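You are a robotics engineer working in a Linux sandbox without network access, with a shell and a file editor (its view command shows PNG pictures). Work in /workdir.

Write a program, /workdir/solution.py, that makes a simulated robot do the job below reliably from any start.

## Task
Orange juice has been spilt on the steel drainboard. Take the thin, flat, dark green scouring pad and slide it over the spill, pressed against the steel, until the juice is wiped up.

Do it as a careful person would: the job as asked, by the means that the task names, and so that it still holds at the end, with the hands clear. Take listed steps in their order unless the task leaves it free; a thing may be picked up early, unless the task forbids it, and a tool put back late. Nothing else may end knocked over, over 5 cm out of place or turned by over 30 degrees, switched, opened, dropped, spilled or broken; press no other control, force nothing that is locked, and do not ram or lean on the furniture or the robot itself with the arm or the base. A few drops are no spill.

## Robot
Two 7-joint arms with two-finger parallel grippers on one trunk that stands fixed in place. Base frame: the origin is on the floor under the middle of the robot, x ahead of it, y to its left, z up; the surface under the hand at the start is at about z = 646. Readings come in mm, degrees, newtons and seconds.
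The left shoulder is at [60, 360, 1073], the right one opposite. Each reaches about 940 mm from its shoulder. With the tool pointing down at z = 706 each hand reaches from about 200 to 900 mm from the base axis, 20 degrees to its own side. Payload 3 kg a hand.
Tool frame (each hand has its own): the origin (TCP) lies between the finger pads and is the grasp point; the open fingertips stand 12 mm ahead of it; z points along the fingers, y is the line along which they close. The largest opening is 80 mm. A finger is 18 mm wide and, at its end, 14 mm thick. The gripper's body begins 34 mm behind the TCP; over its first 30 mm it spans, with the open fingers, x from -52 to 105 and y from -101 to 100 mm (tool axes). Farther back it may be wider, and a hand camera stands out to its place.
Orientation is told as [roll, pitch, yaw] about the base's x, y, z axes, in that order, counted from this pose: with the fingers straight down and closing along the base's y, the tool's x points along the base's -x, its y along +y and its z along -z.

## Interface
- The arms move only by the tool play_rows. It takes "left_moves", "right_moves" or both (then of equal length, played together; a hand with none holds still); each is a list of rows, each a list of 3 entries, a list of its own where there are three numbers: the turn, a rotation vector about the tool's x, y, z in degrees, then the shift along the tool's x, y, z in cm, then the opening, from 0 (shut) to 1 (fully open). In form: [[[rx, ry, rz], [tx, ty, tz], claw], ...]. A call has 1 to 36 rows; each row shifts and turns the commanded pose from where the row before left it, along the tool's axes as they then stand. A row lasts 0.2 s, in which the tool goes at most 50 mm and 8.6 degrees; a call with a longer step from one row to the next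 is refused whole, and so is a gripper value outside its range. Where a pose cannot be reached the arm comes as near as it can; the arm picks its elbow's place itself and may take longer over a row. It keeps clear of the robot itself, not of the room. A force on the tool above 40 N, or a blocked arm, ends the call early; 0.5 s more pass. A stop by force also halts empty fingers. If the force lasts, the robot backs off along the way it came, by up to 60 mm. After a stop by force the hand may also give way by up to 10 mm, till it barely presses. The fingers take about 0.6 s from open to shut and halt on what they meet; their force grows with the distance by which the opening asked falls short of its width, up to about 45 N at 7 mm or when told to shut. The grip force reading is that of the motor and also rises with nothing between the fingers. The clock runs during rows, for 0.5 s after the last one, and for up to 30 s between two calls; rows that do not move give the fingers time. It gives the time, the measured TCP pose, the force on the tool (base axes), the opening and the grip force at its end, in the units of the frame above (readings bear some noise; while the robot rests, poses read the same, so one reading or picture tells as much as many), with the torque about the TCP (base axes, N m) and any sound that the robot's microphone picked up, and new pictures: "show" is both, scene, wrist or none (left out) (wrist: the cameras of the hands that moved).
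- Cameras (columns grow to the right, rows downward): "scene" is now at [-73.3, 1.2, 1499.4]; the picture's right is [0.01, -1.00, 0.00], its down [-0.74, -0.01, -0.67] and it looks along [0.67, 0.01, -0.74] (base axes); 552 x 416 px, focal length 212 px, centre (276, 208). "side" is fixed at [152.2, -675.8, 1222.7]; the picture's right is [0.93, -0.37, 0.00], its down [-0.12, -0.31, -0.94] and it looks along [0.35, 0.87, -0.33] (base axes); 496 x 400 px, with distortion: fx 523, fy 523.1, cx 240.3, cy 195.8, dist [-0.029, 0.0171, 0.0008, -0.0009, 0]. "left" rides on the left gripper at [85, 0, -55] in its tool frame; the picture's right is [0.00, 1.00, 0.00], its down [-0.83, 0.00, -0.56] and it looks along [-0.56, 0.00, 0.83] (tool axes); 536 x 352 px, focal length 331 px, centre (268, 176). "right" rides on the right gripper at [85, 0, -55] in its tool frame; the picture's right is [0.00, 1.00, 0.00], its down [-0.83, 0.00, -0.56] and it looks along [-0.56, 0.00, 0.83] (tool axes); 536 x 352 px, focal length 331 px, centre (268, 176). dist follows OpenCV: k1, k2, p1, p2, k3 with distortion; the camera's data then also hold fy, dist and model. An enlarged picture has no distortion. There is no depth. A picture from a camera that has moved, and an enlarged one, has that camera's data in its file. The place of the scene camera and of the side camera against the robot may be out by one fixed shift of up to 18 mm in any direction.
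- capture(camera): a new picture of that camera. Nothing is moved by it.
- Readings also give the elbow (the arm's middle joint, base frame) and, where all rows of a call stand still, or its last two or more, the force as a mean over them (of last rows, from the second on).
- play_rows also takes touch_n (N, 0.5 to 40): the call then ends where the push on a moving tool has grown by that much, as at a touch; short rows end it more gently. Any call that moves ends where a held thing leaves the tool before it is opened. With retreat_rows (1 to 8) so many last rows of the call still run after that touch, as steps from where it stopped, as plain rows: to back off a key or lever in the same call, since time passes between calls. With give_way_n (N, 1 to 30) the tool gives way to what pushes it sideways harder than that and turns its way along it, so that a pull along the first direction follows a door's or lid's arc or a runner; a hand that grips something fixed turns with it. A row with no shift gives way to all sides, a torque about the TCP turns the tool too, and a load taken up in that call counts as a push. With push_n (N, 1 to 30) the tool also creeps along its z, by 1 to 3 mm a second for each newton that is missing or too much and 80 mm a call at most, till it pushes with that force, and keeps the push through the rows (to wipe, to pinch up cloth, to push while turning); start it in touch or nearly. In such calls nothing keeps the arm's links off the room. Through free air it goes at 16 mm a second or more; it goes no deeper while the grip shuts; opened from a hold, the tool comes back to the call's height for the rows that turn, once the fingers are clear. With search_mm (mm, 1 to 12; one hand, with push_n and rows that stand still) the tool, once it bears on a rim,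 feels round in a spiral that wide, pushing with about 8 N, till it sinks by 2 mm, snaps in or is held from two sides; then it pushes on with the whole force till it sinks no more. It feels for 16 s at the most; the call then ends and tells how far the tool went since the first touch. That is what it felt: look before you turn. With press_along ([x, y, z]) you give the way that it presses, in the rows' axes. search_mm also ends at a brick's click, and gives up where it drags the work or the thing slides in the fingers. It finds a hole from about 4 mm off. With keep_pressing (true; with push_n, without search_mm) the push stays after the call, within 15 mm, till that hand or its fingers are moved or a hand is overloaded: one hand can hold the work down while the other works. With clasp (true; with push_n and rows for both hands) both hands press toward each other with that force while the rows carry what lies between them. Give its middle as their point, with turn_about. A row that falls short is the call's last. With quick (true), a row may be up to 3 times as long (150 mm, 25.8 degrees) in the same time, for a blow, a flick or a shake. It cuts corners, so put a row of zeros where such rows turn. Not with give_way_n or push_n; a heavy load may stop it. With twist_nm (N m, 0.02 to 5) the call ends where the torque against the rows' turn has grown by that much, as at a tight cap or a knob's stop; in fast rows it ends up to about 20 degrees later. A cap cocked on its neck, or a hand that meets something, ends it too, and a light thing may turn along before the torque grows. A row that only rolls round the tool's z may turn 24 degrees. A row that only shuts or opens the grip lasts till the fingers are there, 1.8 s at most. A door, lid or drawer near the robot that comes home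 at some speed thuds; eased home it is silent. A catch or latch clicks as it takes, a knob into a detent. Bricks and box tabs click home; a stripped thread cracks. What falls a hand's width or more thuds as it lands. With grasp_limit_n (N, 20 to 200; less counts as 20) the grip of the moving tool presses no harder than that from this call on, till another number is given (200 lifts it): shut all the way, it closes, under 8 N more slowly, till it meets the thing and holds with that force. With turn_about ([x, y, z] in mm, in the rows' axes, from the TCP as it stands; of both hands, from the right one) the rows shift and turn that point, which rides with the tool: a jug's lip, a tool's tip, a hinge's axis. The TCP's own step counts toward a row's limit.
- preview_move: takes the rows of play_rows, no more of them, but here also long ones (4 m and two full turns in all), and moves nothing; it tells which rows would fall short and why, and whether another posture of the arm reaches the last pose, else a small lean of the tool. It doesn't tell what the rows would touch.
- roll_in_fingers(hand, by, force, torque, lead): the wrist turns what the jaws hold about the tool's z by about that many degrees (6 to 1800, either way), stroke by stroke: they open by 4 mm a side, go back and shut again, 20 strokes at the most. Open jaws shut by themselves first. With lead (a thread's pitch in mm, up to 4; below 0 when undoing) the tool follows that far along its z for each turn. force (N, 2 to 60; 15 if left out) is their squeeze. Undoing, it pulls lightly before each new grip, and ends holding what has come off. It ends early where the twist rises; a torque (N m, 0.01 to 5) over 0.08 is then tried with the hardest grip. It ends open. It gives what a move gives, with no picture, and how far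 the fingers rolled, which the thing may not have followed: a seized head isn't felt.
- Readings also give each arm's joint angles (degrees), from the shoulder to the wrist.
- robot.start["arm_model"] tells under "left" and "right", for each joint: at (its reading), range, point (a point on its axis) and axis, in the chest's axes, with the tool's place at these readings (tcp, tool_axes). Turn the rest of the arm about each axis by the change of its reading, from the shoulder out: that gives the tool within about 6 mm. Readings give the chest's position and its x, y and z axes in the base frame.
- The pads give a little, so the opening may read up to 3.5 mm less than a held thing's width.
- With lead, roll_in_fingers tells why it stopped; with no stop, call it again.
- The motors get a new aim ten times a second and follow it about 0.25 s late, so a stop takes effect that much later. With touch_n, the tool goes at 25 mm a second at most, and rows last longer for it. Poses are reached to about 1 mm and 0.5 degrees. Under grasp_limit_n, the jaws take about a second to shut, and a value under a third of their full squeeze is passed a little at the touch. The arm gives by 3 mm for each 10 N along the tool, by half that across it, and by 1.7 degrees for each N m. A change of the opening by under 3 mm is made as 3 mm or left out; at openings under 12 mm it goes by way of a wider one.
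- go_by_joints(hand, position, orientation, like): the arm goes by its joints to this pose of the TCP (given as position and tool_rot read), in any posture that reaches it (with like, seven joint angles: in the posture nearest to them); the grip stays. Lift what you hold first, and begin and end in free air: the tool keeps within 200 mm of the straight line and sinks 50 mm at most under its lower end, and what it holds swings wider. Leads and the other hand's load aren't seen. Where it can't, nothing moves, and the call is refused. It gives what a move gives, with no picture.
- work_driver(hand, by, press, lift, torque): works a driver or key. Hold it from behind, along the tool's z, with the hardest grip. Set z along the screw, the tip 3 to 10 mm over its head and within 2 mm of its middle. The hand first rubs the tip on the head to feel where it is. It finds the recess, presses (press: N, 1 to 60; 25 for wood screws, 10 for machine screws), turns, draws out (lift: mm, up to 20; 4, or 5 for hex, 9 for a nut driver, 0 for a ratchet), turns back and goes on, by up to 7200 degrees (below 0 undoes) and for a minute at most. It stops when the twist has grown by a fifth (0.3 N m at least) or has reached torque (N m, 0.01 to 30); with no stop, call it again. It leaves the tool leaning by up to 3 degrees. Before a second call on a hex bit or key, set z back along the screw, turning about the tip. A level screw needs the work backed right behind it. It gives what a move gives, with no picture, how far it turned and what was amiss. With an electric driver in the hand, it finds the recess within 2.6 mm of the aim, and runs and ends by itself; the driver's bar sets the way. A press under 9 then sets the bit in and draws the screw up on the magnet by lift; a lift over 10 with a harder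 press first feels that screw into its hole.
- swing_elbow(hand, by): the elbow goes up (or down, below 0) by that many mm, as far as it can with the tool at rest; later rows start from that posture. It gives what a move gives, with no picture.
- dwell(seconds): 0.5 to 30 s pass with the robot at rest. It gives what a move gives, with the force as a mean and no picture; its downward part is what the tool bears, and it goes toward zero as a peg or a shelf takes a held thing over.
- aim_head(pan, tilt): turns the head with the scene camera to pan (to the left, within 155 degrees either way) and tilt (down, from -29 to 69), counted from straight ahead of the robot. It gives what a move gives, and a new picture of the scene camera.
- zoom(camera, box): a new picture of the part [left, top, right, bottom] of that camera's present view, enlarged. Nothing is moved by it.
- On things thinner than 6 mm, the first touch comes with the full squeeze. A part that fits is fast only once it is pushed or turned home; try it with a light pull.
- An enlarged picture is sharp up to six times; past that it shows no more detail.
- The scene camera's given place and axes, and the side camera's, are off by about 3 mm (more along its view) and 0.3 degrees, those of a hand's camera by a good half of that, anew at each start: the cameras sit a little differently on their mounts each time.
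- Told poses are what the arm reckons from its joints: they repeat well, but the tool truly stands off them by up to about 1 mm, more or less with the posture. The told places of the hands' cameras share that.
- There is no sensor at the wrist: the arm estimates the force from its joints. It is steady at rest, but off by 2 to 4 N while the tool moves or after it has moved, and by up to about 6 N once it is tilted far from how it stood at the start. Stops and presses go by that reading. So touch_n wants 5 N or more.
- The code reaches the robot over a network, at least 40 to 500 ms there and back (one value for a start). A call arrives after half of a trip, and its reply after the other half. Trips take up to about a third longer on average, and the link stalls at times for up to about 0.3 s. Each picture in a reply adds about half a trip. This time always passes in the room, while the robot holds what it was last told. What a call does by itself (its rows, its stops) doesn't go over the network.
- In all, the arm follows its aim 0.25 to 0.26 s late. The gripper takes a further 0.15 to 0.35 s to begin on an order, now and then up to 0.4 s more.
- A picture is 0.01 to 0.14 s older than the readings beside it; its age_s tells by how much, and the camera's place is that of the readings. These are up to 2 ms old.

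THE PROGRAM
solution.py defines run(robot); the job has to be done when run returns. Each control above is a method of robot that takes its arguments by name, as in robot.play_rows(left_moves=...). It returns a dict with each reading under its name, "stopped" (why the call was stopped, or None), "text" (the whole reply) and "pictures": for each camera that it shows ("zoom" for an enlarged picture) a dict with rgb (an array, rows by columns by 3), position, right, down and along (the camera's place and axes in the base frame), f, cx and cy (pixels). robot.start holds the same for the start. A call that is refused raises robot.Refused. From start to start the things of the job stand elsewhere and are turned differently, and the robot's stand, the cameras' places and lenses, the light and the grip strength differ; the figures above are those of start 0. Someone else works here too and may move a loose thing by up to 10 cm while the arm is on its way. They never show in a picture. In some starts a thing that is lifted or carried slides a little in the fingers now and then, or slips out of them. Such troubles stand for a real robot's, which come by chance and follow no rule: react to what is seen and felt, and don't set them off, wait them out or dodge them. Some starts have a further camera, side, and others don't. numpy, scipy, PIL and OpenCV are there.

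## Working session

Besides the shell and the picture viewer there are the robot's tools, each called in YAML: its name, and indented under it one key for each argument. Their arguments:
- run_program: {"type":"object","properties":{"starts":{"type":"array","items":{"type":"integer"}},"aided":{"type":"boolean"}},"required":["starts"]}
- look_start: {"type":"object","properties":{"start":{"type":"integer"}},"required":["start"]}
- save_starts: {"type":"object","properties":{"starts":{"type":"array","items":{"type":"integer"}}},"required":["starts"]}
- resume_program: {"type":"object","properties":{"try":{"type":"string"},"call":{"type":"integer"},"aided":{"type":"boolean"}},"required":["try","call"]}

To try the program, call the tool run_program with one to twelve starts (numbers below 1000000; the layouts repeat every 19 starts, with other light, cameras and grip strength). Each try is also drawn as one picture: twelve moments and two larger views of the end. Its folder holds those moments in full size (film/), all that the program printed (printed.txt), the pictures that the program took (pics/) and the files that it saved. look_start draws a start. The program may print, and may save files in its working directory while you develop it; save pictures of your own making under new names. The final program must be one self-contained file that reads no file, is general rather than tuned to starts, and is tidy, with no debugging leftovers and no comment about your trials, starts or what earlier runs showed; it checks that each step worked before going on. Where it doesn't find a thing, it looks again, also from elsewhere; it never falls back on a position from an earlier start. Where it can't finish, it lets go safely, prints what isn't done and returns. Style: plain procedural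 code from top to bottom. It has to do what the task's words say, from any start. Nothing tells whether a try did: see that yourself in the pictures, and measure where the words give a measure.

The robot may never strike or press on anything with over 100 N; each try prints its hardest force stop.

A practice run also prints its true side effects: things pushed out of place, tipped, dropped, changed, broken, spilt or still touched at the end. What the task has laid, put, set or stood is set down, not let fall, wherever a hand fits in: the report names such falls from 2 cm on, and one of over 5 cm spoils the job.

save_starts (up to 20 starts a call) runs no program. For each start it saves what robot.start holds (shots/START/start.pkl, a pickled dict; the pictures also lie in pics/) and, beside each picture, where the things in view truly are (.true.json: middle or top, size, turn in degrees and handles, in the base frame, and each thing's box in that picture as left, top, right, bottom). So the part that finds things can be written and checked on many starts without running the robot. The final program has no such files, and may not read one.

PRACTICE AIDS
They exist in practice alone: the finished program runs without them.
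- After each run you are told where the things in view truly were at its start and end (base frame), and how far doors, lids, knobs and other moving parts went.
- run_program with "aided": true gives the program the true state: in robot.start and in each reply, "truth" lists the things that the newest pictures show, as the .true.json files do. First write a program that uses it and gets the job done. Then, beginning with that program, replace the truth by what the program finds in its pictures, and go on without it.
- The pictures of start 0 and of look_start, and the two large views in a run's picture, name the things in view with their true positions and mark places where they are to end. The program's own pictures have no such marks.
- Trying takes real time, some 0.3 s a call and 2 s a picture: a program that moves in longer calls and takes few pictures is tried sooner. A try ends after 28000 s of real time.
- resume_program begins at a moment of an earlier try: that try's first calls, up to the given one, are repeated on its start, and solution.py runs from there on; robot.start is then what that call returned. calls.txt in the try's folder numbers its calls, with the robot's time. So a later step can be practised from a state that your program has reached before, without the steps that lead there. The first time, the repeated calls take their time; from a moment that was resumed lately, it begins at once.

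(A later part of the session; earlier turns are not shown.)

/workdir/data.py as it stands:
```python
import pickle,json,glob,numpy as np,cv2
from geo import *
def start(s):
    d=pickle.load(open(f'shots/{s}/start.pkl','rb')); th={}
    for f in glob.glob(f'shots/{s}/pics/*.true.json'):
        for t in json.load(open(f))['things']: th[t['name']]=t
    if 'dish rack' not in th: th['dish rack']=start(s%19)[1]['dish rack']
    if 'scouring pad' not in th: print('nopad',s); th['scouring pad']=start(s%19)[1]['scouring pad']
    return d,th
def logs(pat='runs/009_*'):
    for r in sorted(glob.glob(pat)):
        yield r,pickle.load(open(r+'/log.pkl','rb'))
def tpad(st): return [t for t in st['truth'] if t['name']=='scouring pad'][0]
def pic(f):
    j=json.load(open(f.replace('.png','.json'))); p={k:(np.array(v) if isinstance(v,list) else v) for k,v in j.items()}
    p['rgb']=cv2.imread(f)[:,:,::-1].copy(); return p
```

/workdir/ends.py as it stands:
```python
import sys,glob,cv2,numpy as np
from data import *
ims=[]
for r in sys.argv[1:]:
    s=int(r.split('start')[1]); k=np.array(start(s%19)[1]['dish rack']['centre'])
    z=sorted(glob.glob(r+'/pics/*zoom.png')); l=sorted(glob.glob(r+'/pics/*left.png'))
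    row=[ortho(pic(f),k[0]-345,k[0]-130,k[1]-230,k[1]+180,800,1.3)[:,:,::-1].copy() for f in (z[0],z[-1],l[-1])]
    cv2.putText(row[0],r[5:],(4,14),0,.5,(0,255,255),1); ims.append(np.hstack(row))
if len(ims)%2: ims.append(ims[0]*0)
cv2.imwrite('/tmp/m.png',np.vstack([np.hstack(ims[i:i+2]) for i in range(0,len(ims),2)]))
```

run_program:
  starts: [19008,20910,22811,24712,26613,28514,30415,32316,34217,36118]

```text
start 19008: the program ran to its end; ended at 150 s after 58 calls; force stops 0; side effects: none; picture: runs/017_start19008/film.png
truly, at the start (base frame, mm): scouring pad middle [567.0, 130.0, 805.0], turned -108.0 degrees; small bowl middle [699.0, -22.0, 901.0], turned -91.0 degrees; vacuum flask middle [723.0, 209.0, 967.0], turned 153.0 degrees; cup peg middle [642.0, 198.0, 886.0], turned -90.0 degrees; deep plate middle [761.0, 5.0, 941.0], turned -86.0 degrees; drip tray spout middle [752.0, -110.0, 805.0], turned to -0.0 degrees (shut -30.0, open 30.0); deep plate middle [800.0, 6.0, 943.0], turned -87.0 degrees; heater spout middle [820.0, -217.0, 940.0], turned to 0.0 degrees (shut 0.0, open 16.0); dish rack middle [770.0, 82.0, 903.0], turned -90.0 degrees; food tub middle [790.0, 181.0, 898.0], turned -90.0 degrees; flask cap middle [730.0, 153.0, 849.0], turned -90.0 degrees; drip tray middle [760.0, 80.0, 817.0], turned -90.0 degrees; hot water lever middle [832.0, -152.0, 1171.0], turned to 0.0 degrees (shut 0.0, open 80.0); water temperature dial middle [837.0, -42.0, 1160.0], turned to -15.0 degrees (shut -55.0, open 55.0); washing-up liquid bottle middle [876.0, -153.0, 866.0], turned -70.0 degrees; top sink drawer middle [614.0, 80.0, 666.0], slid to 0.0 (shut 0.0, open 340.0)
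truly, at the end (base frame, mm): scouring pad middle [540.0, 125.0, 805.0], turned -108.0 degrees; cup peg middle [642.0, 198.0, 886.0], turned -90.0 degrees; vacuum flask middle [723.0, 209.0, 967.0], turned 153.0 degrees; small bowl middle [699.0, -22.0, 901.0], turned -91.0 degrees; deep plate middle [761.0, 5.0, 941.0], turned -86.0 degrees; flask cap middle [730.0, 153.0, 849.0], turned -90.0 degrees; dish rack middle [770.0, 82.0, 903.0], turned -90.0 degrees; food tub middle [790.0, 181.0, 898.0], turned -90.0 degrees; deep plate middle [800.0, 6.0, 943.0], turned -87.0 degrees; drip tray middle [760.0, 80.0, 817.0], turned -90.0 degrees; water temperature dial middle [837.0, -42.0, 1160.0], turned to -15.0 degrees (shut -55.0, open 55.0); bottle brush middle [851.0, 242.0, 914.0], turned -22.0 degrees; top sink drawer middle [614.0, 80.0, 666.0], slid to 0.0 (shut 0.0, open 340.0); drip tray spout middle [752.0, -110.0, 805.0], turned to -0.0 degrees (shut -30.0, open 30.0)
truly, parts that move: drip tray spout turns from -30 (shut) to 30 (open) degrees: -0 at the start, -0 to -0 on the way, -0 at the end; heater spout turns from 0 (shut) to 16 (open) degrees: 0 at the start, 0 to 0 on the way, 0 at the end; hot water lever turns from 0 (shut) to 80 (open) degrees: 0 at the start, 0 to 0 on the way, 0 at the end; water temperature dial turns from -55 (shut) to 55 (open) degrees: -15 at the start, -15 to -15 on the way, -15 at the end; top sink drawer slides from 0 (shut) to 340 (open) mm: 0 at the start, 0 to 0 on the way, 0 at the end; right burner knob turns from 0 (shut) to 150 (open) degrees: 0 at the start, 0 to 0 on the way, 0 at the end; middle sink drawer slides from 0 (shut) to 340 (open) mm: 0 at the start, 0 to 0 on the way, 0 at the end
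Done: the juice is wiped up, the pad lies beside the place and the hands are clear.

start 20910: the program ran to its end; ended at 162 s after 70 calls; force stops 0; side effects: none; picture: runs/017_start20910/film.png
truly, at the start (base frame, mm): scouring pad middle [508.0, 108.0, 805.0], turned 102.0 degrees; small bowl middle [649.0, -72.0, 901.0], turned -91.0 degrees; deep plate middle [711.0, -45.0, 941.0], turned -86.0 degrees; heater spout middle [770.0, -267.0, 940.0], turned to 0.0 degrees (shut 0.0, open 16.0); deep plate middle [750.0, -44.0, 943.0], turned -87.0 degrees; vacuum flask middle [673.0, 159.0, 967.0], turned 153.0 degrees; water temperature dial middle [787.0, -92.0, 1160.0], turned to -15.0 degrees (shut -55.0, open 55.0); cup peg middle [592.0, 148.0, 886.0], turned -90.0 degrees; drip tray spout middle [702.0, -160.0, 805.0], turned to -0.0 degrees (shut -30.0, open 30.0); lid middle [826.0, -203.0, 928.0], turned -70.0 degrees; washing-up liquid bottle middle [826.0, -203.0, 866.0], turned -70.0 degrees; dish rack middle [720.0, 32.0, 903.0], turned -90.0 degrees; drip tray middle [710.0, 30.0, 817.0], turned -90.0 degrees; food tub middle [740.0, 131.0, 898.0], turned -90.0 degrees; flask cap middle [680.0, 103.0, 849.0], turned -90.0 degrees; bottle brush middle [801.0, 192.0, 914.0], turned -22.0 degrees
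truly, at the end (base frame, mm): scouring pad middle [491.0, 102.0, 805.0], turned 105.0 degrees; cup peg middle [592.0, 148.0, 886.0], turned -90.0 degrees; vacuum flask middle [673.0, 159.0, 967.0], turned 153.0 degrees; small bowl middle [649.0, -72.0, 901.0], turned -91.0 degrees; flask cap middle [680.0, 103.0, 849.0], turned -90.0 degrees; deep plate middle [711.0, -45.0, 941.0], turned -86.0 degrees; dish rack middle [720.0, 32.0, 903.0], turned -90.0 degrees; food tub middle [740.0, 131.0, 898.0], turned -90.0 degrees; deep plate middle [750.0, -44.0, 943.0], turned -87.0 degrees; drip tray middle [710.0, 30.0, 817.0], turned -90.0 degrees; bottle brush middle [801.0, 192.0, 914.0], turned -22.0 degrees; water temperature dial middle [787.0, -92.0, 1160.0], turned to -15.0 degrees (shut -55.0, open 55.0); top sink drawer middle [564.0, 30.0, 666.0], slid to 0.0 (shut 0.0, open 340.0)
truly, parts that move: heater spout turns from 0 (shut) to 16 (open) degrees: 0 at the start, 0 to 0 on the way, 0 at the end; water temperature dial turns from -55 (shut) to 55 (open) degrees: -15 at the start, -15 to -15 on the way, -15 at the end; drip tray spout turns from -30 (shut) to 30 (open) degrees: -0 at the start, -0 to -0 on the way, -0 at the end; top sink drawer slides from 0 (shut) to 340 (open) mm: 0 at the start, 0 to 0 on the way, 0 at the end; hot water lever turns from 0 (shut) to 80 (open) degrees: 0 at the start, 0 to 0 on the way, 0 at the end; right burner knob turns from 0 (shut) to 150 (open) degrees: 0 at the start, 0 to 0 on the way, 0 at the end; middle sink drawer slides from 0 (shut) to 340 (open) mm: 0 at the start, 0 to 0 on the way, 0 at the end
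The pad is not where it was seen; looking again.
Done: the juice is wiped up, the pad lies beside the place and the hands are clear.

start 22811: the program ran to its end; ended at 168 s after 70 calls; force stops 0; side effects: none; picture: runs/017_start22811/film.png
truly, at the start (base frame, mm): scouring pad middle [477.0, 97.0, 805.0], turned 53.0 degrees; heater spout middle [770.0, -267.0, 940.0], turned to 0.0 degrees (shut 0.0, open 16.0); cup peg middle [592.0, 148.0, 886.0], turned -90.0 degrees; vacuum flask middle [673.0, 159.0, 967.0], turned 153.0 degrees; small bowl middle [649.0, -72.0, 901.0], turned -91.0 degrees; drip tray spout middle [702.0, -160.0, 805.0], turned to -0.0 degrees (shut -30.0, open 30.0); deep plate middle [711.0, -45.0, 941.0], turned -86.0 degrees; deep plate middle [750.0, -44.0, 943.0], turned -87.0 degrees; hot water lever middle [782.0, -202.0, 1171.0], turned to 0.0 degrees (shut 0.0, open 80.0); washing-up liquid bottle middle [826.0, -203.0, 866.0], turned -70.0 degrees; water temperature dial middle [787.0, -92.0, 1160.0], turned to -15.0 degrees (shut -55.0, open 55.0); flask cap middle [680.0, 103.0, 849.0], turned -90.0 degrees; food tub middle [740.0, 131.0, 898.0], turned -90.0 degrees; dish rack middle [720.0, 32.0, 903.0], turned -90.0 degrees; bottle brush middle [801.0, 192.0, 914.0], turned -22.0 degrees; drip tray middle [710.0, 30.0, 817.0], turned -90.0 degrees
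truly, at the end (base frame, mm): scouring pad middle [489.0, 93.0, 805.0], turned 55.0 degrees; cup peg middle [592.0, 148.0, 886.0], turned -90.0 degrees; vacuum flask middle [673.0, 159.0, 967.0], turned 153.0 degrees; small bowl middle [649.0, -72.0, 901.0], turned -91.0 degrees; flask cap middle [680.0, 103.0, 849.0], turned -90.0 degrees; deep plate middle [711.0, -45.0, 941.0], turned -86.0 degrees; dish rack middle [720.0, 32.0, 903.0], turned -90.0 degrees; food tub middle [740.0, 131.0, 898.0], turned -90.0 degrees; deep plate middle [750.0, -44.0, 943.0], turned -87.0 degrees; drip tray middle [710.0, 30.0, 817.0], turned -90.0 degrees; bottle brush middle [801.0, 192.0, 914.0], turned -22.0 degrees; water temperature dial middle [787.0, -92.0, 1160.0], turned to -15.0 degrees (shut -55.0, open 55.0); top sink drawer middle [564.0, 30.0, 666.0], slid to 0.0 (shut 0.0, open 340.0)
truly, parts that move: heater spout turns from 0 (shut) to 16 (open) degrees: 0 at the start, 0 to 0 on the way, 0 at the end; drip tray spout turns from -30 (shut) to 30 (open) degrees: -0 at the start, -0 to -0 on the way, -0 at the end; hot water lever turns from 0 (shut) to 80 (open) degrees: 0 at the start, 0 to 0 on the way, 0 at the end; water temperature dial turns from -55 (shut) to 55 (open) degrees: -15 at the start, -15 to -15 on the way, -15 at the end; top sink drawer slides from 0 (shut) to 340 (open) mm: 0 at the start, 0 to 0 on the way, 0 at the end; right burner knob turns from 0 (shut) to 150 (open) degrees: 0 at the start, 0 to 0 on the way, 0 at the end; middle sink drawer slides from 0 (shut) to 340 (open) mm: 0 at the start, 0 to 0 on the way, 0 at the end
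The pad is not where it was seen; looking again.
Done: the juice is wiped up, the pad lies beside the place and the hands are clear.

start 24712: the program ran to its end; ended at 178 s after 66 calls; force stops 0; side effects: none; picture: runs/017_start24712/film.png
truly, at the start (base frame, mm): scouring pad middle [446.0, 122.0, 805.0], turned -4.0 degrees; vacuum flask middle [623.0, 159.0, 967.0], turned 153.0 degrees; hot water lever middle [732.0, -202.0, 1171.0], turned to 0.0 degrees (shut 0.0, open 80.0); heater spout middle [720.0, -267.0, 940.0], turned to 0.0 degrees (shut 0.0, open 16.0); cup peg middle [542.0, 148.0, 886.0], turned -90.0 degrees; water temperature dial middle [737.0, -92.0, 1160.0], turned to -15.0 degrees (shut -55.0, open 55.0); lid middle [776.0, -203.0, 928.0], turned -70.0 degrees; deep plate middle [661.0, -45.0, 941.0], turned -86.0 degrees; deep plate middle [700.0, -44.0, 943.0], turned -87.0 degrees; small bowl middle [599.0, -72.0, 901.0], turned -91.0 degrees; food tub middle [690.0, 131.0, 898.0], turned -90.0 degrees; washing-up liquid bottle middle [776.0, -203.0, 866.0], turned -70.0 degrees; flask cap middle [630.0, 103.0, 849.0], turned -90.0 degrees; drip tray spout middle [652.0, -160.0, 805.0], turned to -0.0 degrees (shut -30.0, open 30.0); bottle brush middle [751.0, 192.0, 914.0], turned -22.0 degrees; dish rack middle [670.0, 32.0, 903.0], turned -90.0 degrees
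truly, at the end (base frame, mm): scouring pad middle [439.0, 120.0, 805.0], turned -4.0 degrees; cup peg middle [542.0, 148.0, 886.0], turned -90.0 degrees; vacuum flask middle [623.0, 159.0, 967.0], turned 153.0 degrees; flask cap middle [630.0, 103.0, 849.0], turned -90.0 degrees; small bowl middle [599.0, -72.0, 901.0], turned -91.0 degrees; deep plate middle [661.0, -45.0, 941.0], turned -86.0 degrees; food tub middle [690.0, 131.0, 898.0], turned -90.0 degrees; dish rack middle [670.0, 32.0, 903.0], turned -90.0 degrees; deep plate middle [700.0, -44.0, 943.0], turned -87.0 degrees; drip tray middle [660.0, 30.0, 817.0], turned -90.0 degrees; bottle brush middle [751.0, 192.0, 914.0], turned -22.0 degrees; heater spout middle [720.0, -267.0, 940.0], turned to 0.0 degrees (shut 0.0, open 16.0); top sink drawer middle [514.0, 30.0, 666.0], slid to 0.0 (shut 0.0, open 340.0); water temperature dial middle [737.0, -92.0, 1160.0], turned to -15.0 degrees (shut -55.0, open 55.0); cold water lever middle [810.0, -570.0, 1046.0], turned to 0.0 degrees (shut 0.0, open 80.0)
truly, parts that move: hot water lever turns from 0 (shut) to 80 (open) degrees: 0 at the start, 0 to 0 on the way, 0 at the end; heater spout turns from 0 (shut) to 16 (open) degrees: 0 at the start, 0 to 0 on the way, 0 at the end; water temperature dial turns from -55 (shut) to 55 (open) degrees: -15 at the start, -15 to -15 on the way, -15 at the end; drip tray spout turns from -30 (shut) to 30 (open) degrees: -0 at the start, -0 to -0 on the way, -0 at the end; water stop valve turns from 0 (shut) to 90 (open) degrees: 90 at the start, 90 to 90 on the way, 90 at the end; cold water lever turns from 0 (shut) to 80 (open) degrees: 0 at the start, 0 to 0 on the way, 0 at the end; top sink drawer slides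 from 0 (shut) to 340 (open) mm: 0 at the start, 0 to 0 on the way, 0 at the end; right burner knob turns from 0 (shut) to 150 (open) degrees: 0 at the start, 0 to 0 on the way, 0 at the end
Done: the juice is wiped up, the pad lies beside the place and the hands are clear.

start 26613: the program ran to its end; ended at 152 s after 62 calls; force stops 0; side effects: none; picture: runs/017_start26613/film.png
truly, at the start (base frame, mm): scouring pad middle [510.0, 92.0, 805.0], turned 2.0 degrees; cup peg middle [592.0, 148.0, 886.0], turned -90.0 degrees; vacuum flask middle [673.0, 159.0, 967.0], turned 153.0 degrees; small bowl middle [649.0, -72.0, 901.0], turned -91.0 degrees; flask cap middle [680.0, 103.0, 849.0], turned -90.0 degrees; food tub middle [740.0, 131.0, 898.0], turned -90.0 degrees; deep plate middle [711.0, -45.0, 941.0], turned -86.0 degrees; heater spout middle [770.0, -267.0, 940.0], turned to 0.0 degrees (shut 0.0, open 16.0); hot water lever middle [782.0, -202.0, 1171.0], turned to 0.0 degrees (shut 0.0, open 80.0); dish rack middle [720.0, 32.0, 903.0], turned -90.0 degrees; deep plate middle [750.0, -44.0, 943.0], turned -87.0 degrees; water temperature dial middle [787.0, -92.0, 1160.0], turned to -15.0 degrees (shut -55.0, open 55.0); bottle brush middle [801.0, 192.0, 914.0], turned -22.0 degrees; drip tray spout middle [702.0, -160.0, 805.0], turned to -0.0 degrees (shut -30.0, open 30.0); drip tray middle [710.0, 30.0, 817.0], turned -90.0 degrees; washing-up liquid bottle middle [826.0, -203.0, 866.0], turned -70.0 degrees
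truly, at the end (base frame, mm): scouring pad middle [488.0, 95.0, 805.0], turned 3.0 degrees; cup peg middle [592.0, 148.0, 886.0], turned -90.0 degrees; vacuum flask middle [673.0, 159.0, 967.0], turned 153.0 degrees; small bowl middle [649.0, -72.0, 901.0], turned -91.0 degrees; flask cap middle [680.0, 103.0, 849.0], turned -90.0 degrees; deep plate middle [711.0, -45.0, 941.0], turned -86.0 degrees; dish rack middle [720.0, 32.0, 903.0], turned -90.0 degrees; food tub middle [740.0, 131.0, 898.0], turned -90.0 degrees; deep plate middle [750.0, -44.0, 943.0], turned -87.0 degrees; drip tray middle [710.0, 30.0, 817.0], turned -90.0 degrees; bottle brush middle [801.0, 192.0, 914.0], turned -22.0 degrees; water temperature dial middle [787.0, -92.0, 1160.0], turned to -15.0 degrees (shut -55.0, open 55.0); top sink drawer middle [564.0, 30.0, 666.0], slid to 0.0 (shut 0.0, open 340.0); drip tray spout middle [702.0, -160.0, 805.0], turned to -0.0 degrees (shut -30.0, open 30.0)
truly, parts that move: heater spout turns from 0 (shut) to 16 (open) degrees: 0 at the start, 0 to 0 on the way, 0 at the end; hot water lever turns from 0 (shut) to 80 (open) degrees: 0 at the start, 0 to 0 on the way, 0 at the end; water temperature dial turns from -55 (shut) to 55 (open) degrees: -15 at the start, -15 to -15 on the way, -15 at the end; drip tray spout turns from -30 (shut) to 30 (open) degrees: -0 at the start, -0 to -0 on the way, -0 at the end; top sink drawer slides from 0 (shut) to 340 (open) mm: 0 at the start, 0 to 0 on the way, 0 at the end; right burner knob turns from 0 (shut) to 150 (open) degrees: 0 at the start, 0 to 0 on the way, 0 at the end; middle sink drawer slides from 0 (shut) to 340 (open) mm: 0 at the start, 0 to 0 on the way, 0 at the end
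Done: the juice is wiped up, the pad lies beside the place and the hands are clear.

start 28514: the program ran to its end; ended at 167 s after 60 calls; force stops 0; side effects: none; picture: runs/017_start28514/film.png
truly, at the start (base frame, mm): scouring pad middle [444.0, 107.0, 805.0], turned -90.0 degrees; vacuum flask middle [673.0, 159.0, 967.0], turned 153.0 degrees; cup peg middle [592.0, 148.0, 886.0], turned -90.0 degrees; small bowl middle [649.0, -72.0, 901.0], turned -91.0 degrees; food tub middle [740.0, 131.0, 898.0], turned -90.0 degrees; heater spout middle [770.0, -267.0, 940.0], turned to 0.0 degrees (shut 0.0, open 16.0); flask cap middle [680.0, 103.0, 849.0], turned -90.0 degrees; deep plate middle [711.0, -45.0, 941.0], turned -86.0 degrees; bottle brush middle [801.0, 192.0, 914.0], turned -22.0 degrees; drip tray spout middle [702.0, -160.0, 805.0], turned to -0.0 degrees (shut -30.0, open 30.0); deep plate middle [750.0, -44.0, 943.0], turned -87.0 degrees; dish rack middle [720.0, 32.0, 903.0], turned -90.0 degrees; spray bottle middle [900.0, 206.0, 988.0], turned -90.0 degrees; hot water lever middle [782.0, -202.0, 1171.0], turned to 0.0 degrees (shut 0.0, open 80.0); washing-up liquid bottle middle [826.0, -203.0, 866.0], turned -70.0 degrees; drip tray middle [710.0, 30.0, 817.0], turned -90.0 degrees
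truly, at the end (base frame, mm): scouring pad middle [479.0, 100.0, 805.0], turned -90.0 degrees; cup peg middle [592.0, 148.0, 886.0], turned -90.0 degrees; vacuum flask middle [673.0, 159.0, 967.0], turned 153.0 degrees; small bowl middle [649.0, -72.0, 901.0], turned -91.0 degrees; flask cap middle [680.0, 103.0, 849.0], turned -90.0 degrees; deep plate middle [711.0, -45.0, 941.0], turned -86.0 degrees; dish rack middle [720.0, 32.0, 903.0], turned -90.0 degrees; food tub middle [740.0, 131.0, 898.0], turned -90.0 degrees; deep plate middle [750.0, -44.0, 943.0], turned -87.0 degrees; drip tray middle [710.0, 30.0, 817.0], turned -90.0 degrees; bottle brush middle [801.0, 192.0, 914.0], turned -22.0 degrees; water temperature dial middle [787.0, -92.0, 1160.0], turned to -15.0 degrees (shut -55.0, open 55.0); top sink drawer middle [564.0, 30.0, 666.0], slid to 0.0 (shut 0.0, open 340.0)
truly, parts that move: heater spout turns from 0 (shut) to 16 (open) degrees: 0 at the start, 0 to 0 on the way, 0 at the end; drip tray spout turns from -30 (shut) to 30 (open) degrees: -0 at the start, -0 to -0 on the way, -0 at the end; hot water lever turns from 0 (shut) to 80 (open) degrees: 0 at the start, 0 to 0 on the way, 0 at the end; water temperature dial turns from -55 (shut) to 55 (open) degrees: -15 at the start, -15 to -15 on the way, -15 at the end; heater gas cock turns from 0 (shut) to 90 (open) degrees: 90 at the start, 90 to 90 on the way, 90 at the end; water stop valve turns from 0 (shut) to 90 (open) degrees: 90 at the start, 90 to 90 on the way, 90 at the end; top sink drawer slides from 0 (shut) to 340 (open) mm: 0 at the start, 0 to 0 on the way, 0 at the end; right burner knob turns from 0 (shut) to 150 (open) degrees: 0 at the start, 0 to 0 on the way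, 0 at the end
Done: the juice is wiped up, the pad lies beside the place and the hands are clear.

start 30415: the program ran to its end; ended at 169 s after 66 calls; force stops 0; side effects: none; picture: runs/017_start30415/film.png
truly, at the start (base frame, mm): scouring pad middle [475.0, 74.0, 805.0], turned -8.0 degrees; vacuum flask middle [673.0, 109.0, 967.0], turned 153.0 degrees; cup peg middle [592.0, 98.0, 886.0], turned -90.0 degrees; small bowl middle [649.0, -122.0, 901.0], turned -91.0 degrees; food tub middle [740.0, 81.0, 898.0], turned -90.0 degrees; deep plate middle [711.0, -95.0, 941.0], turned -86.0 degrees; flask cap middle [680.0, 53.0, 849.0], turned -90.0 degrees; bottle brush middle [801.0, 142.0, 914.0], turned -22.0 degrees; deep plate middle [750.0, -94.0, 943.0], turned -87.0 degrees; water temperature dial middle [787.0, -142.0, 1160.0], turned to -15.0 degrees (shut -55.0, open 55.0); heater spout middle [770.0, -317.0, 940.0], turned to 0.0 degrees (shut 0.0, open 16.0); dish rack middle [720.0, -18.0, 903.0], turned -90.0 degrees; spray trigger middle [900.0, 200.0, 1056.0], turned to -0.0 degrees (shut 0.0, open 24.0); drip tray spout middle [702.0, -210.0, 805.0], turned to -0.0 degrees (shut -30.0, open 30.0); spray bottle middle [900.0, 156.0, 988.0], turned -90.0 degrees; drip tray middle [710.0, -20.0, 817.0], turned -90.0 degrees
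truly, at the end (base frame, mm): scouring pad middle [488.0, 74.0, 805.0], turned -8.0 degrees; cup peg middle [592.0, 98.0, 886.0], turned -90.0 degrees; vacuum flask middle [673.0, 109.0, 967.0], turned 153.0 degrees; flask cap middle [680.0, 53.0, 849.0], turned -90.0 degrees; small bowl middle [649.0, -122.0, 901.0], turned -91.0 degrees; deep plate middle [711.0, -95.0, 941.0], turned -86.0 degrees; food tub middle [740.0, 81.0, 898.0], turned -90.0 degrees; dish rack middle [720.0, -18.0, 903.0], turned -90.0 degrees; deep plate middle [750.0, -94.0, 943.0], turned -87.0 degrees; drip tray middle [710.0, -20.0, 817.0], turned -90.0 degrees; bottle brush middle [801.0, 142.0, 914.0], turned -22.0 degrees; top sink drawer middle [564.0, -20.0, 666.0], slid to 0.0 (shut 0.0, open 340.0); water temperature dial middle [787.0, -142.0, 1160.0], turned to -15.0 degrees (shut -55.0, open 55.0); heater spout middle [770.0, -317.0, 940.0], turned to 0.0 degrees (shut 0.0, open 16.0)
truly, parts that move: water temperature dial turns from -55 (shut) to 55 (open) degrees: -15 at the start, -15 to -15 on the way, -15 at the end; heater spout turns from 0 (shut) to 16 (open) degrees: 0 at the start, 0 to 0 on the way, 0 at the end; spray trigger turns from 0 (shut) to 24 (open) degrees: -0 at the start, -0 to -0 on the way, -0 at the end; drip tray spout turns from -30 (shut) to 30 (open) degrees: -0 at the start, -0 to -0 on the way, -0 at the end; top sink drawer slides from 0 (shut) to 340 (open) mm: 0 at the start, 0 to 0 on the way, 0 at the end; hot water lever turns from 0 (shut) to 80 (open) degrees: 0 at the start, 0 to 0 on the way, 0 at the end; right burner knob turns from 0 (shut) to 150 (open) degrees: 0 at the start, 0 to 0 on the way, 0 at the end; middle sink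 drawer slides from 0 (shut) to 340 (open) mm: 0 at the start, 0 to 0 on the way, 0 at the end
Done: the juice is wiped up, the pad lies beside the place and the hands are clear.

start 32316: the program ran to its end; ended at 160 s after 62 calls; force stops 0; side effects: none; picture: runs/017_start32316/film.png
truly, at the start (base frame, mm): scouring pad middle [504.0, 142.0, 805.0], turned -175.0 degrees; heater spout middle [770.0, -217.0, 940.0], turned to 0.0 degrees (shut 0.0, open 16.0); vacuum flask middle [673.0, 210.0, 967.0], turned 153.0 degrees; cup peg middle [592.0, 198.0, 886.0], turned -90.0 degrees; small bowl middle [649.0, -22.0, 901.0], turned -91.0 degrees; deep plate middle [711.0, 5.0, 941.0], turned -86.0 degrees; drip tray spout middle [702.0, -109.0, 805.0], turned to -0.0 degrees (shut -30.0, open 30.0); deep plate middle [750.0, 6.0, 943.0], turned -87.0 degrees; hot water lever middle [782.0, -152.0, 1171.0], turned to 0.0 degrees (shut 0.0, open 80.0); washing-up liquid bottle middle [826.0, -152.0, 866.0], turned -70.0 degrees; food tub middle [740.0, 181.0, 898.0], turned -90.0 degrees; flask cap middle [680.0, 153.0, 849.0], turned -90.0 degrees; water temperature dial middle [787.0, -42.0, 1160.0], turned to -15.0 degrees (shut -55.0, open 55.0); dish rack middle [720.0, 82.0, 903.0], turned -90.0 degrees; bottle brush middle [801.0, 242.0, 914.0], turned -22.0 degrees; drip tray middle [710.0, 81.0, 817.0], turned -90.0 degrees
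truly, at the end (base frame, mm): scouring pad middle [487.0, 142.0, 805.0], turned -175.0 degrees; cup peg middle [592.0, 198.0, 886.0], turned -90.0 degrees; vacuum flask middle [673.0, 210.0, 967.0], turned 153.0 degrees; small bowl middle [649.0, -22.0, 901.0], turned -91.0 degrees; flask cap middle [680.0, 153.0, 849.0], turned -90.0 degrees; deep plate middle [711.0, 5.0, 941.0], turned -86.0 degrees; dish rack middle [720.0, 82.0, 903.0], turned -90.0 degrees; food tub middle [740.0, 181.0, 898.0], turned -90.0 degrees; deep plate middle [750.0, 6.0, 943.0], turned -87.0 degrees; drip tray middle [710.0, 81.0, 817.0], turned -90.0 degrees; bottle brush middle [801.0, 242.0, 914.0], turned -22.0 degrees; water temperature dial middle [787.0, -42.0, 1160.0], turned to -15.0 degrees (shut -55.0, open 55.0); top sink drawer middle [564.0, 80.0, 666.0], slid to 0.0 (shut 0.0, open 340.0); sponge middle [520.0, -785.0, 816.0]; drip tray spout middle [702.0, -109.0, 805.0], turned to -0.0 degrees (shut -30.0, open 30.0)
truly, parts that move: heater spout turns from 0 (shut) to 16 (open) degrees: 0 at the start, 0 to 0 on the way, 0 at the end; drip tray spout turns from -30 (shut) to 30 (open) degrees: -0 at the start, -0 to -0 on the way, -0 at the end; hot water lever turns from 0 (shut) to 80 (open) degrees: 0 at the start, 0 to 0 on the way, 0 at the end; water temperature dial turns from -55 (shut) to 55 (open) degrees: -15 at the start, -15 to -15 on the way, -15 at the end; top sink drawer slides from 0 (shut) to 340 (open) mm: 0 at the start, 0 to 0 on the way, 0 at the end; right burner knob turns from 0 (shut) to 150 (open) degrees: 0 at the start, 0 to 0 on the way, 0 at the end; middle sink drawer slides from 0 (shut) to 340 (open) mm: 0 at the start, 0 to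 0 on the way, 0 at the end
Done: the juice is wiped up, the pad lies beside the place and the hands are clear.

start 34217: the program ran to its end; ended at 171 s after 64 calls; force stops 1, the hardest at 40 N; side effects: none; picture: runs/017_start34217/film.png
truly, at the start (base frame, mm): scouring pad middle [470.0, 103.0, 805.0], turned -70.0 degrees; vacuum flask middle [673.0, 159.0, 967.0], turned 153.0 degrees; cup peg middle [592.0, 148.0, 886.0], turned -90.0 degrees; small bowl middle [649.0, -72.0, 901.0], turned -91.0 degrees; food tub middle [740.0, 131.0, 898.0], turned -90.0 degrees; deep plate middle [711.0, -45.0, 941.0], turned -86.0 degrees; flask cap middle [680.0, 103.0, 849.0], turned -90.0 degrees; heater spout middle [770.0, -267.0, 940.0], turned to 0.0 degrees (shut 0.0, open 16.0); bottle brush middle [801.0, 192.0, 914.0], turned -22.0 degrees; drip tray spout middle [702.0, -160.0, 805.0], turned to -0.0 degrees (shut -30.0, open 30.0); deep plate middle [750.0, -44.0, 943.0], turned -87.0 degrees; dish rack middle [720.0, 32.0, 903.0], turned -90.0 degrees; spray trigger middle [900.0, 250.0, 1056.0], turned to -0.0 degrees (shut 0.0, open 24.0); spray bottle middle [900.0, 206.0, 988.0], turned -90.0 degrees; washing-up liquid bottle middle [826.0, -203.0, 866.0], turned -70.0 degrees; drip tray middle [710.0, 30.0, 817.0], turned -90.0 degrees
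truly, at the end (base frame, mm): scouring pad middle [492.0, 97.0, 805.0], turned -70.0 degrees; cup peg middle [592.0, 148.0, 886.0], turned -90.0 degrees; vacuum flask middle [673.0, 159.0, 967.0], turned 153.0 degrees; small bowl middle [649.0, -72.0, 901.0], turned -91.0 degrees; flask cap middle [680.0, 103.0, 849.0], turned -90.0 degrees; deep plate middle [711.0, -45.0, 941.0], turned -86.0 degrees; dish rack middle [720.0, 32.0, 903.0], turned -90.0 degrees; food tub middle [740.0, 131.0, 898.0], turned -90.0 degrees; deep plate middle [750.0, -44.0, 943.0], turned -87.0 degrees; drip tray middle [710.0, 30.0, 817.0], turned -90.0 degrees; bottle brush middle [801.0, 192.0, 914.0], turned -22.0 degrees; water temperature dial middle [787.0, -92.0, 1160.0], turned to -15.0 degrees (shut -55.0, open 55.0); top sink drawer middle [564.0, 30.0, 666.0], slid to 0.0 (shut 0.0, open 340.0)
truly, parts that move: heater spout turns from 0 (shut) to 16 (open) degrees: 0 at the start, 0 to 0 on the way, 0 at the end; drip tray spout turns from -30 (shut) to 30 (open) degrees: -0 at the start, -0 to -0 on the way, -0 at the end; spray trigger turns from 0 (shut) to 24 (open) degrees: -0 at the start, -0 to -0 on the way, -0 at the end; top sink drawer slides from 0 (shut) to 340 (open) mm: 0 at the start, 0 to 0 on the way, 0 at the end; water temperature dial turns from -55 (shut) to 55 (open) degrees: -15 at the start, -15 to -15 on the way, -15 at the end; hot water lever turns from 0 (shut) to 80 (open) degrees: 0 at the start, 0 to 0 on the way, 0 at the end; right burner knob turns from 0 (shut) to 150 (open) degrees: 0 at the start, 0 to 0 on the way, 0 at the end; middle sink drawer slides from 0 (shut) to 340 (open) mm: 0 at the start, 0 to 0 on the way, 0 at the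 end
Done: the juice is wiped up, the pad lies beside the place and the hands are clear.

start 36118: the program ran to its end; ended at 147 s after 60 calls; force stops 1, the hardest at 40 N; side effects: none; picture: runs/017_start36118/film.png
truly, at the start (base frame, mm): scouring pad middle [482.0, 125.0, 805.0], turned 11.0 degrees; vacuum flask middle [673.0, 209.0, 967.0], turned 153.0 degrees; cup peg middle [592.0, 198.0, 886.0], turned -90.0 degrees; small bowl middle [649.0, -22.0, 901.0], turned -91.0 degrees; heater spout middle [770.0, -217.0, 940.0], turned to 0.0 degrees (shut 0.0, open 16.0); drip tray spout middle [702.0, -110.0, 805.0], turned to -0.0 degrees (shut -30.0, open 30.0); deep plate middle [711.0, 5.0, 941.0], turned -86.0 degrees; deep plate middle [750.0, 6.0, 943.0], turned -87.0 degrees; hot water lever middle [782.0, -152.0, 1171.0], turned to 0.0 degrees (shut 0.0, open 80.0); food tub middle [740.0, 181.0, 898.0], turned -90.0 degrees; lid middle [826.0, -153.0, 928.0], turned -70.0 degrees; flask cap middle [680.0, 153.0, 849.0], turned -90.0 degrees; washing-up liquid bottle middle [826.0, -153.0, 866.0], turned -70.0 degrees; water temperature dial middle [787.0, -42.0, 1160.0], turned to -15.0 degrees (shut -55.0, open 55.0); bottle brush middle [801.0, 242.0, 914.0], turned -22.0 degrees; dish rack middle [720.0, 82.0, 903.0], turned -90.0 degrees
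truly, at the end (base frame, mm): scouring pad middle [488.0, 128.0, 805.0], turned 12.0 degrees; cup peg middle [592.0, 198.0, 886.0], turned -90.0 degrees; vacuum flask middle [673.0, 209.0, 967.0], turned 153.0 degrees; small bowl middle [649.0, -22.0, 901.0], turned -91.0 degrees; deep plate middle [711.0, 5.0, 941.0], turned -86.0 degrees; flask cap middle [680.0, 153.0, 849.0], turned -90.0 degrees; dish rack middle [720.0, 82.0, 903.0], turned -90.0 degrees; food tub middle [740.0, 181.0, 898.0], turned -90.0 degrees; deep plate middle [750.0, 6.0, 943.0], turned -87.0 degrees; drip tray middle [710.0, 80.0, 817.0], turned -90.0 degrees; water temperature dial middle [787.0, -42.0, 1160.0], turned to -15.0 degrees (shut -55.0, open 55.0); bottle brush middle [801.0, 242.0, 914.0], turned -22.0 degrees; top sink drawer middle [564.0, 80.0, 666.0], slid to 0.0 (shut 0.0, open 340.0); drip tray spout middle [702.0, -110.0, 805.0], turned to -0.0 degrees (shut -30.0, open 30.0); sponge middle [520.0, -785.0, 816.0]
truly, parts that move: heater spout turns from 0 (shut) to 16 (open) degrees: 0 at the start, 0 to 0 on the way, 0 at the end; drip tray spout turns from -30 (shut) to 30 (open) degrees: -0 at the start, -0 to -0 on the way, -0 at the end; hot water lever turns from 0 (shut) to 80 (open) degrees: 0 at the start, 0 to 0 on the way, 0 at the end; water temperature dial turns from -55 (shut) to 55 (open) degrees: -15 at the start, -15 to -15 on the way, -15 at the end; heater gas cock turns from 0 (shut) to 90 (open) degrees: 90 at the start, 90 to 90 on the way, 90 at the end; water stop valve turns from 0 (shut) to 90 (open) degrees: 90 at the start, 90 to 90 on the way, 90 at the end; top sink drawer slides from 0 (shut) to 340 (open) mm: 0 at the start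, 0 to 0 on the way, 0 at the end; right burner knob turns from 0 (shut) to 150 (open) degrees: 0 at the start, 0 to 0 on the way, 0 at the end
Done: the juice is wiped up, the pad lies beside the place and the hands are clear.
```

```bash
cd /workdir && sed -i "s|z=sorted(glob.glob(r+'/pics/\*zoom.png'));|z=sorted(glob.glob(r+'/pics/*zoom.png')+glob.glob(r+'/pics/*scene.png'))[2:];|" ends.py && python3 ends.py runs/016_* runs/017_* && python3 - <<'E'
import json,glob,numpy as np
for r in ('runs/017_start34217','runs/017_start36118'):
    P=[np.array(json.load(open(f))['position'])+[85,0,-55] for f in sorted(glob.glob(r+'/pics/*left.json'))[4:-1]]
    print(r,[tuple(int(round(v)) for v in p) for p in P])
    L=[l.split() for l in open(r+'/calls.txt') if l[0].isdigit()]
    print([round(float(b[1])-float(a[1]),1) for a,b in zip(L,L[1:]) if b[3]=='play_rows'][8:])
E
cmp main.py solution.py && cmp solution.py runs/017_start36118/solution.py && echo same; grep -nE "open\(|truth|pickle|dbg" solution.py
```

```text
runs/017_start34217 [(471, 103, 843), (470, 104, 820), (489, 104, 819), (491, 72, 818), (490, 37, 817), (490, 2, 818), (490, -33, 818), (489, -68, 818), (490, -88, 818), (489, -106, 818), (488, -76, 817), (488, -56, 817), (489, -35, 817), (490, -67, 817), (489, -87, 818), (490, -108, 818), (488, -79, 818), (489, -44, 818), (488, -11, 818), (488, 24, 818), (489, 57, 818), (489, 89, 818)]
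[2.5, 4.9, 7.5, 7.7, 7.8, 7.9, 8.0, 4.7, 4.6, 7.9, 4.8, 5.1, 8.1, 4.9, 5.0, 7.5, 7.6, 7.7, 7.7, 7.4, 7.3, 1.4, 1.3, 1.7]
runs/017_start36118 [(483, 123, 839), (484, 123, 820), (490, 122, 818), (492, 90, 817), (491, 55, 817), (491, 19, 818), (491, -15, 817), (491, -34, 817), (489, -51, 819), (489, -19, 817), (490, 0, 817), (490, 20, 817), (490, -13, 817), (488, -34, 817), (488, -55, 817), (487, -25, 817), (487, 10, 817), (488, 46, 817), (488, 80, 817), (488, 115, 817)]
[2.3, 2.2, 7.5, 7.7, 7.7, 7.8, 4.5, 4.3, 7.7, 4.5, 4.5, 7.9, 4.9, 4.9, 7.5, 7.7, 7.7, 7.7, 7.8, 1.3, 1.3, 1.5]
same
```

View /tmp/m.png

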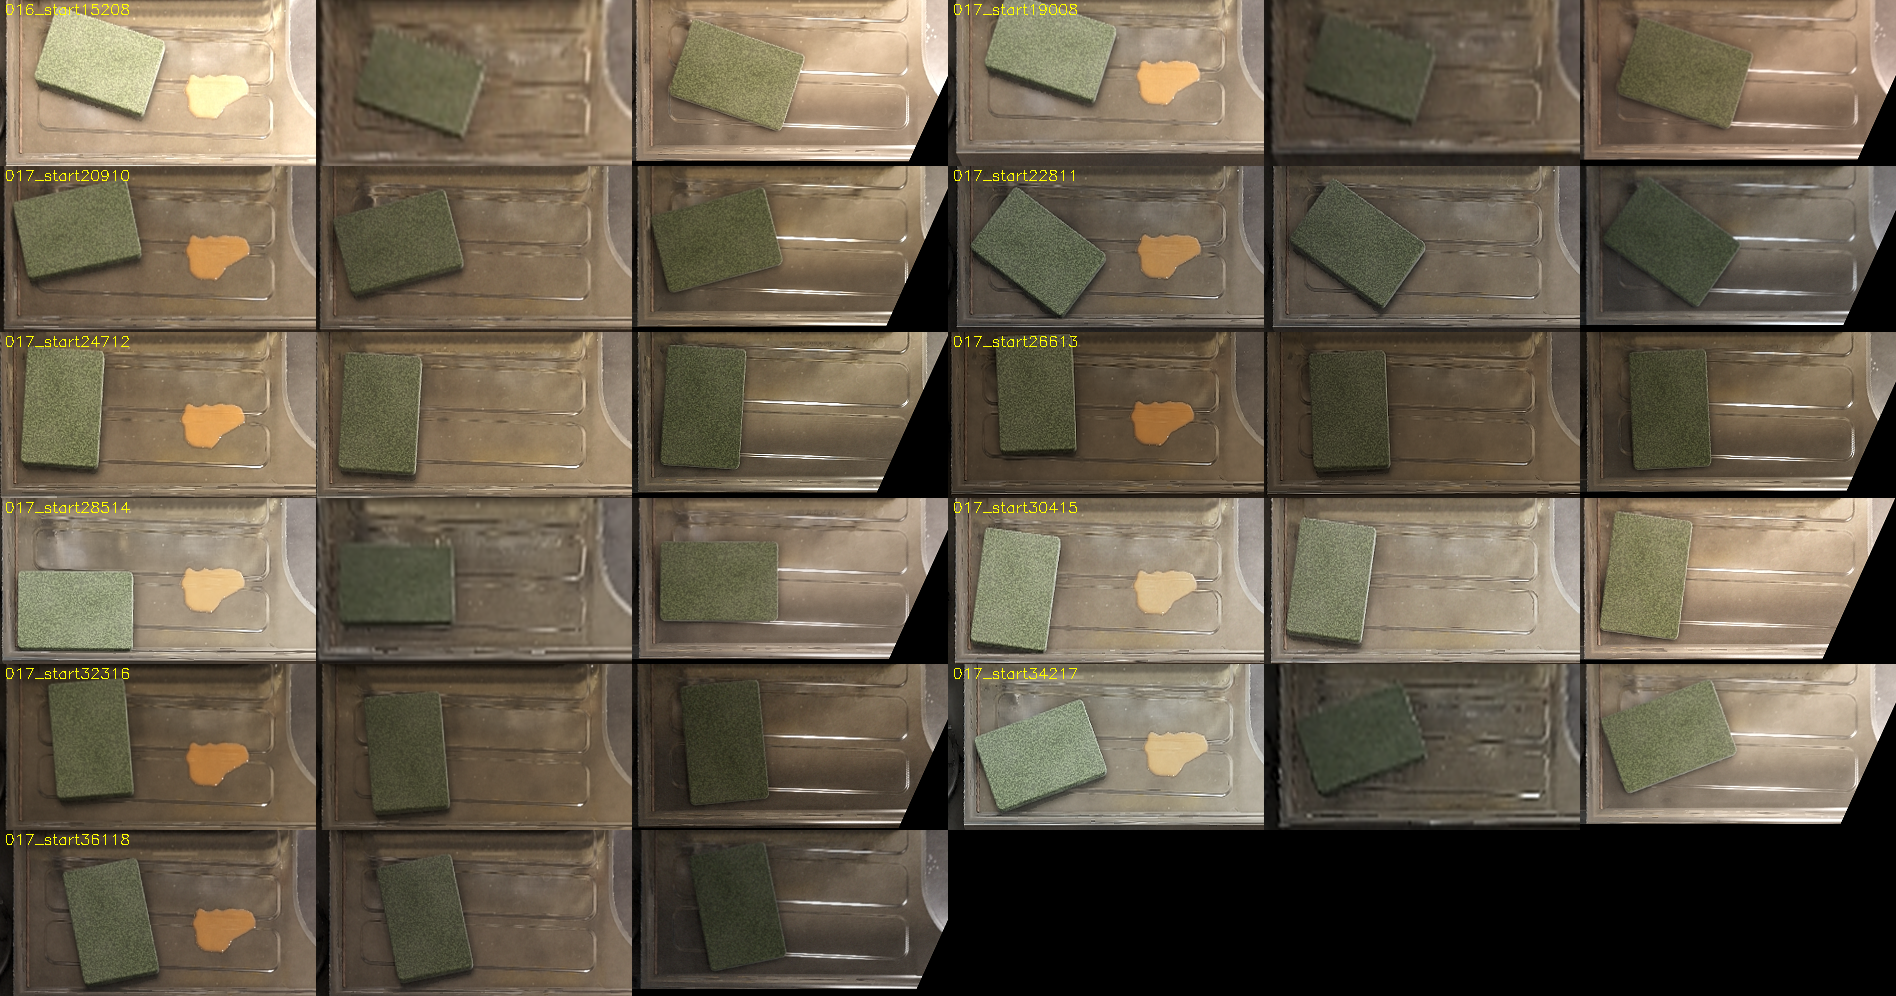

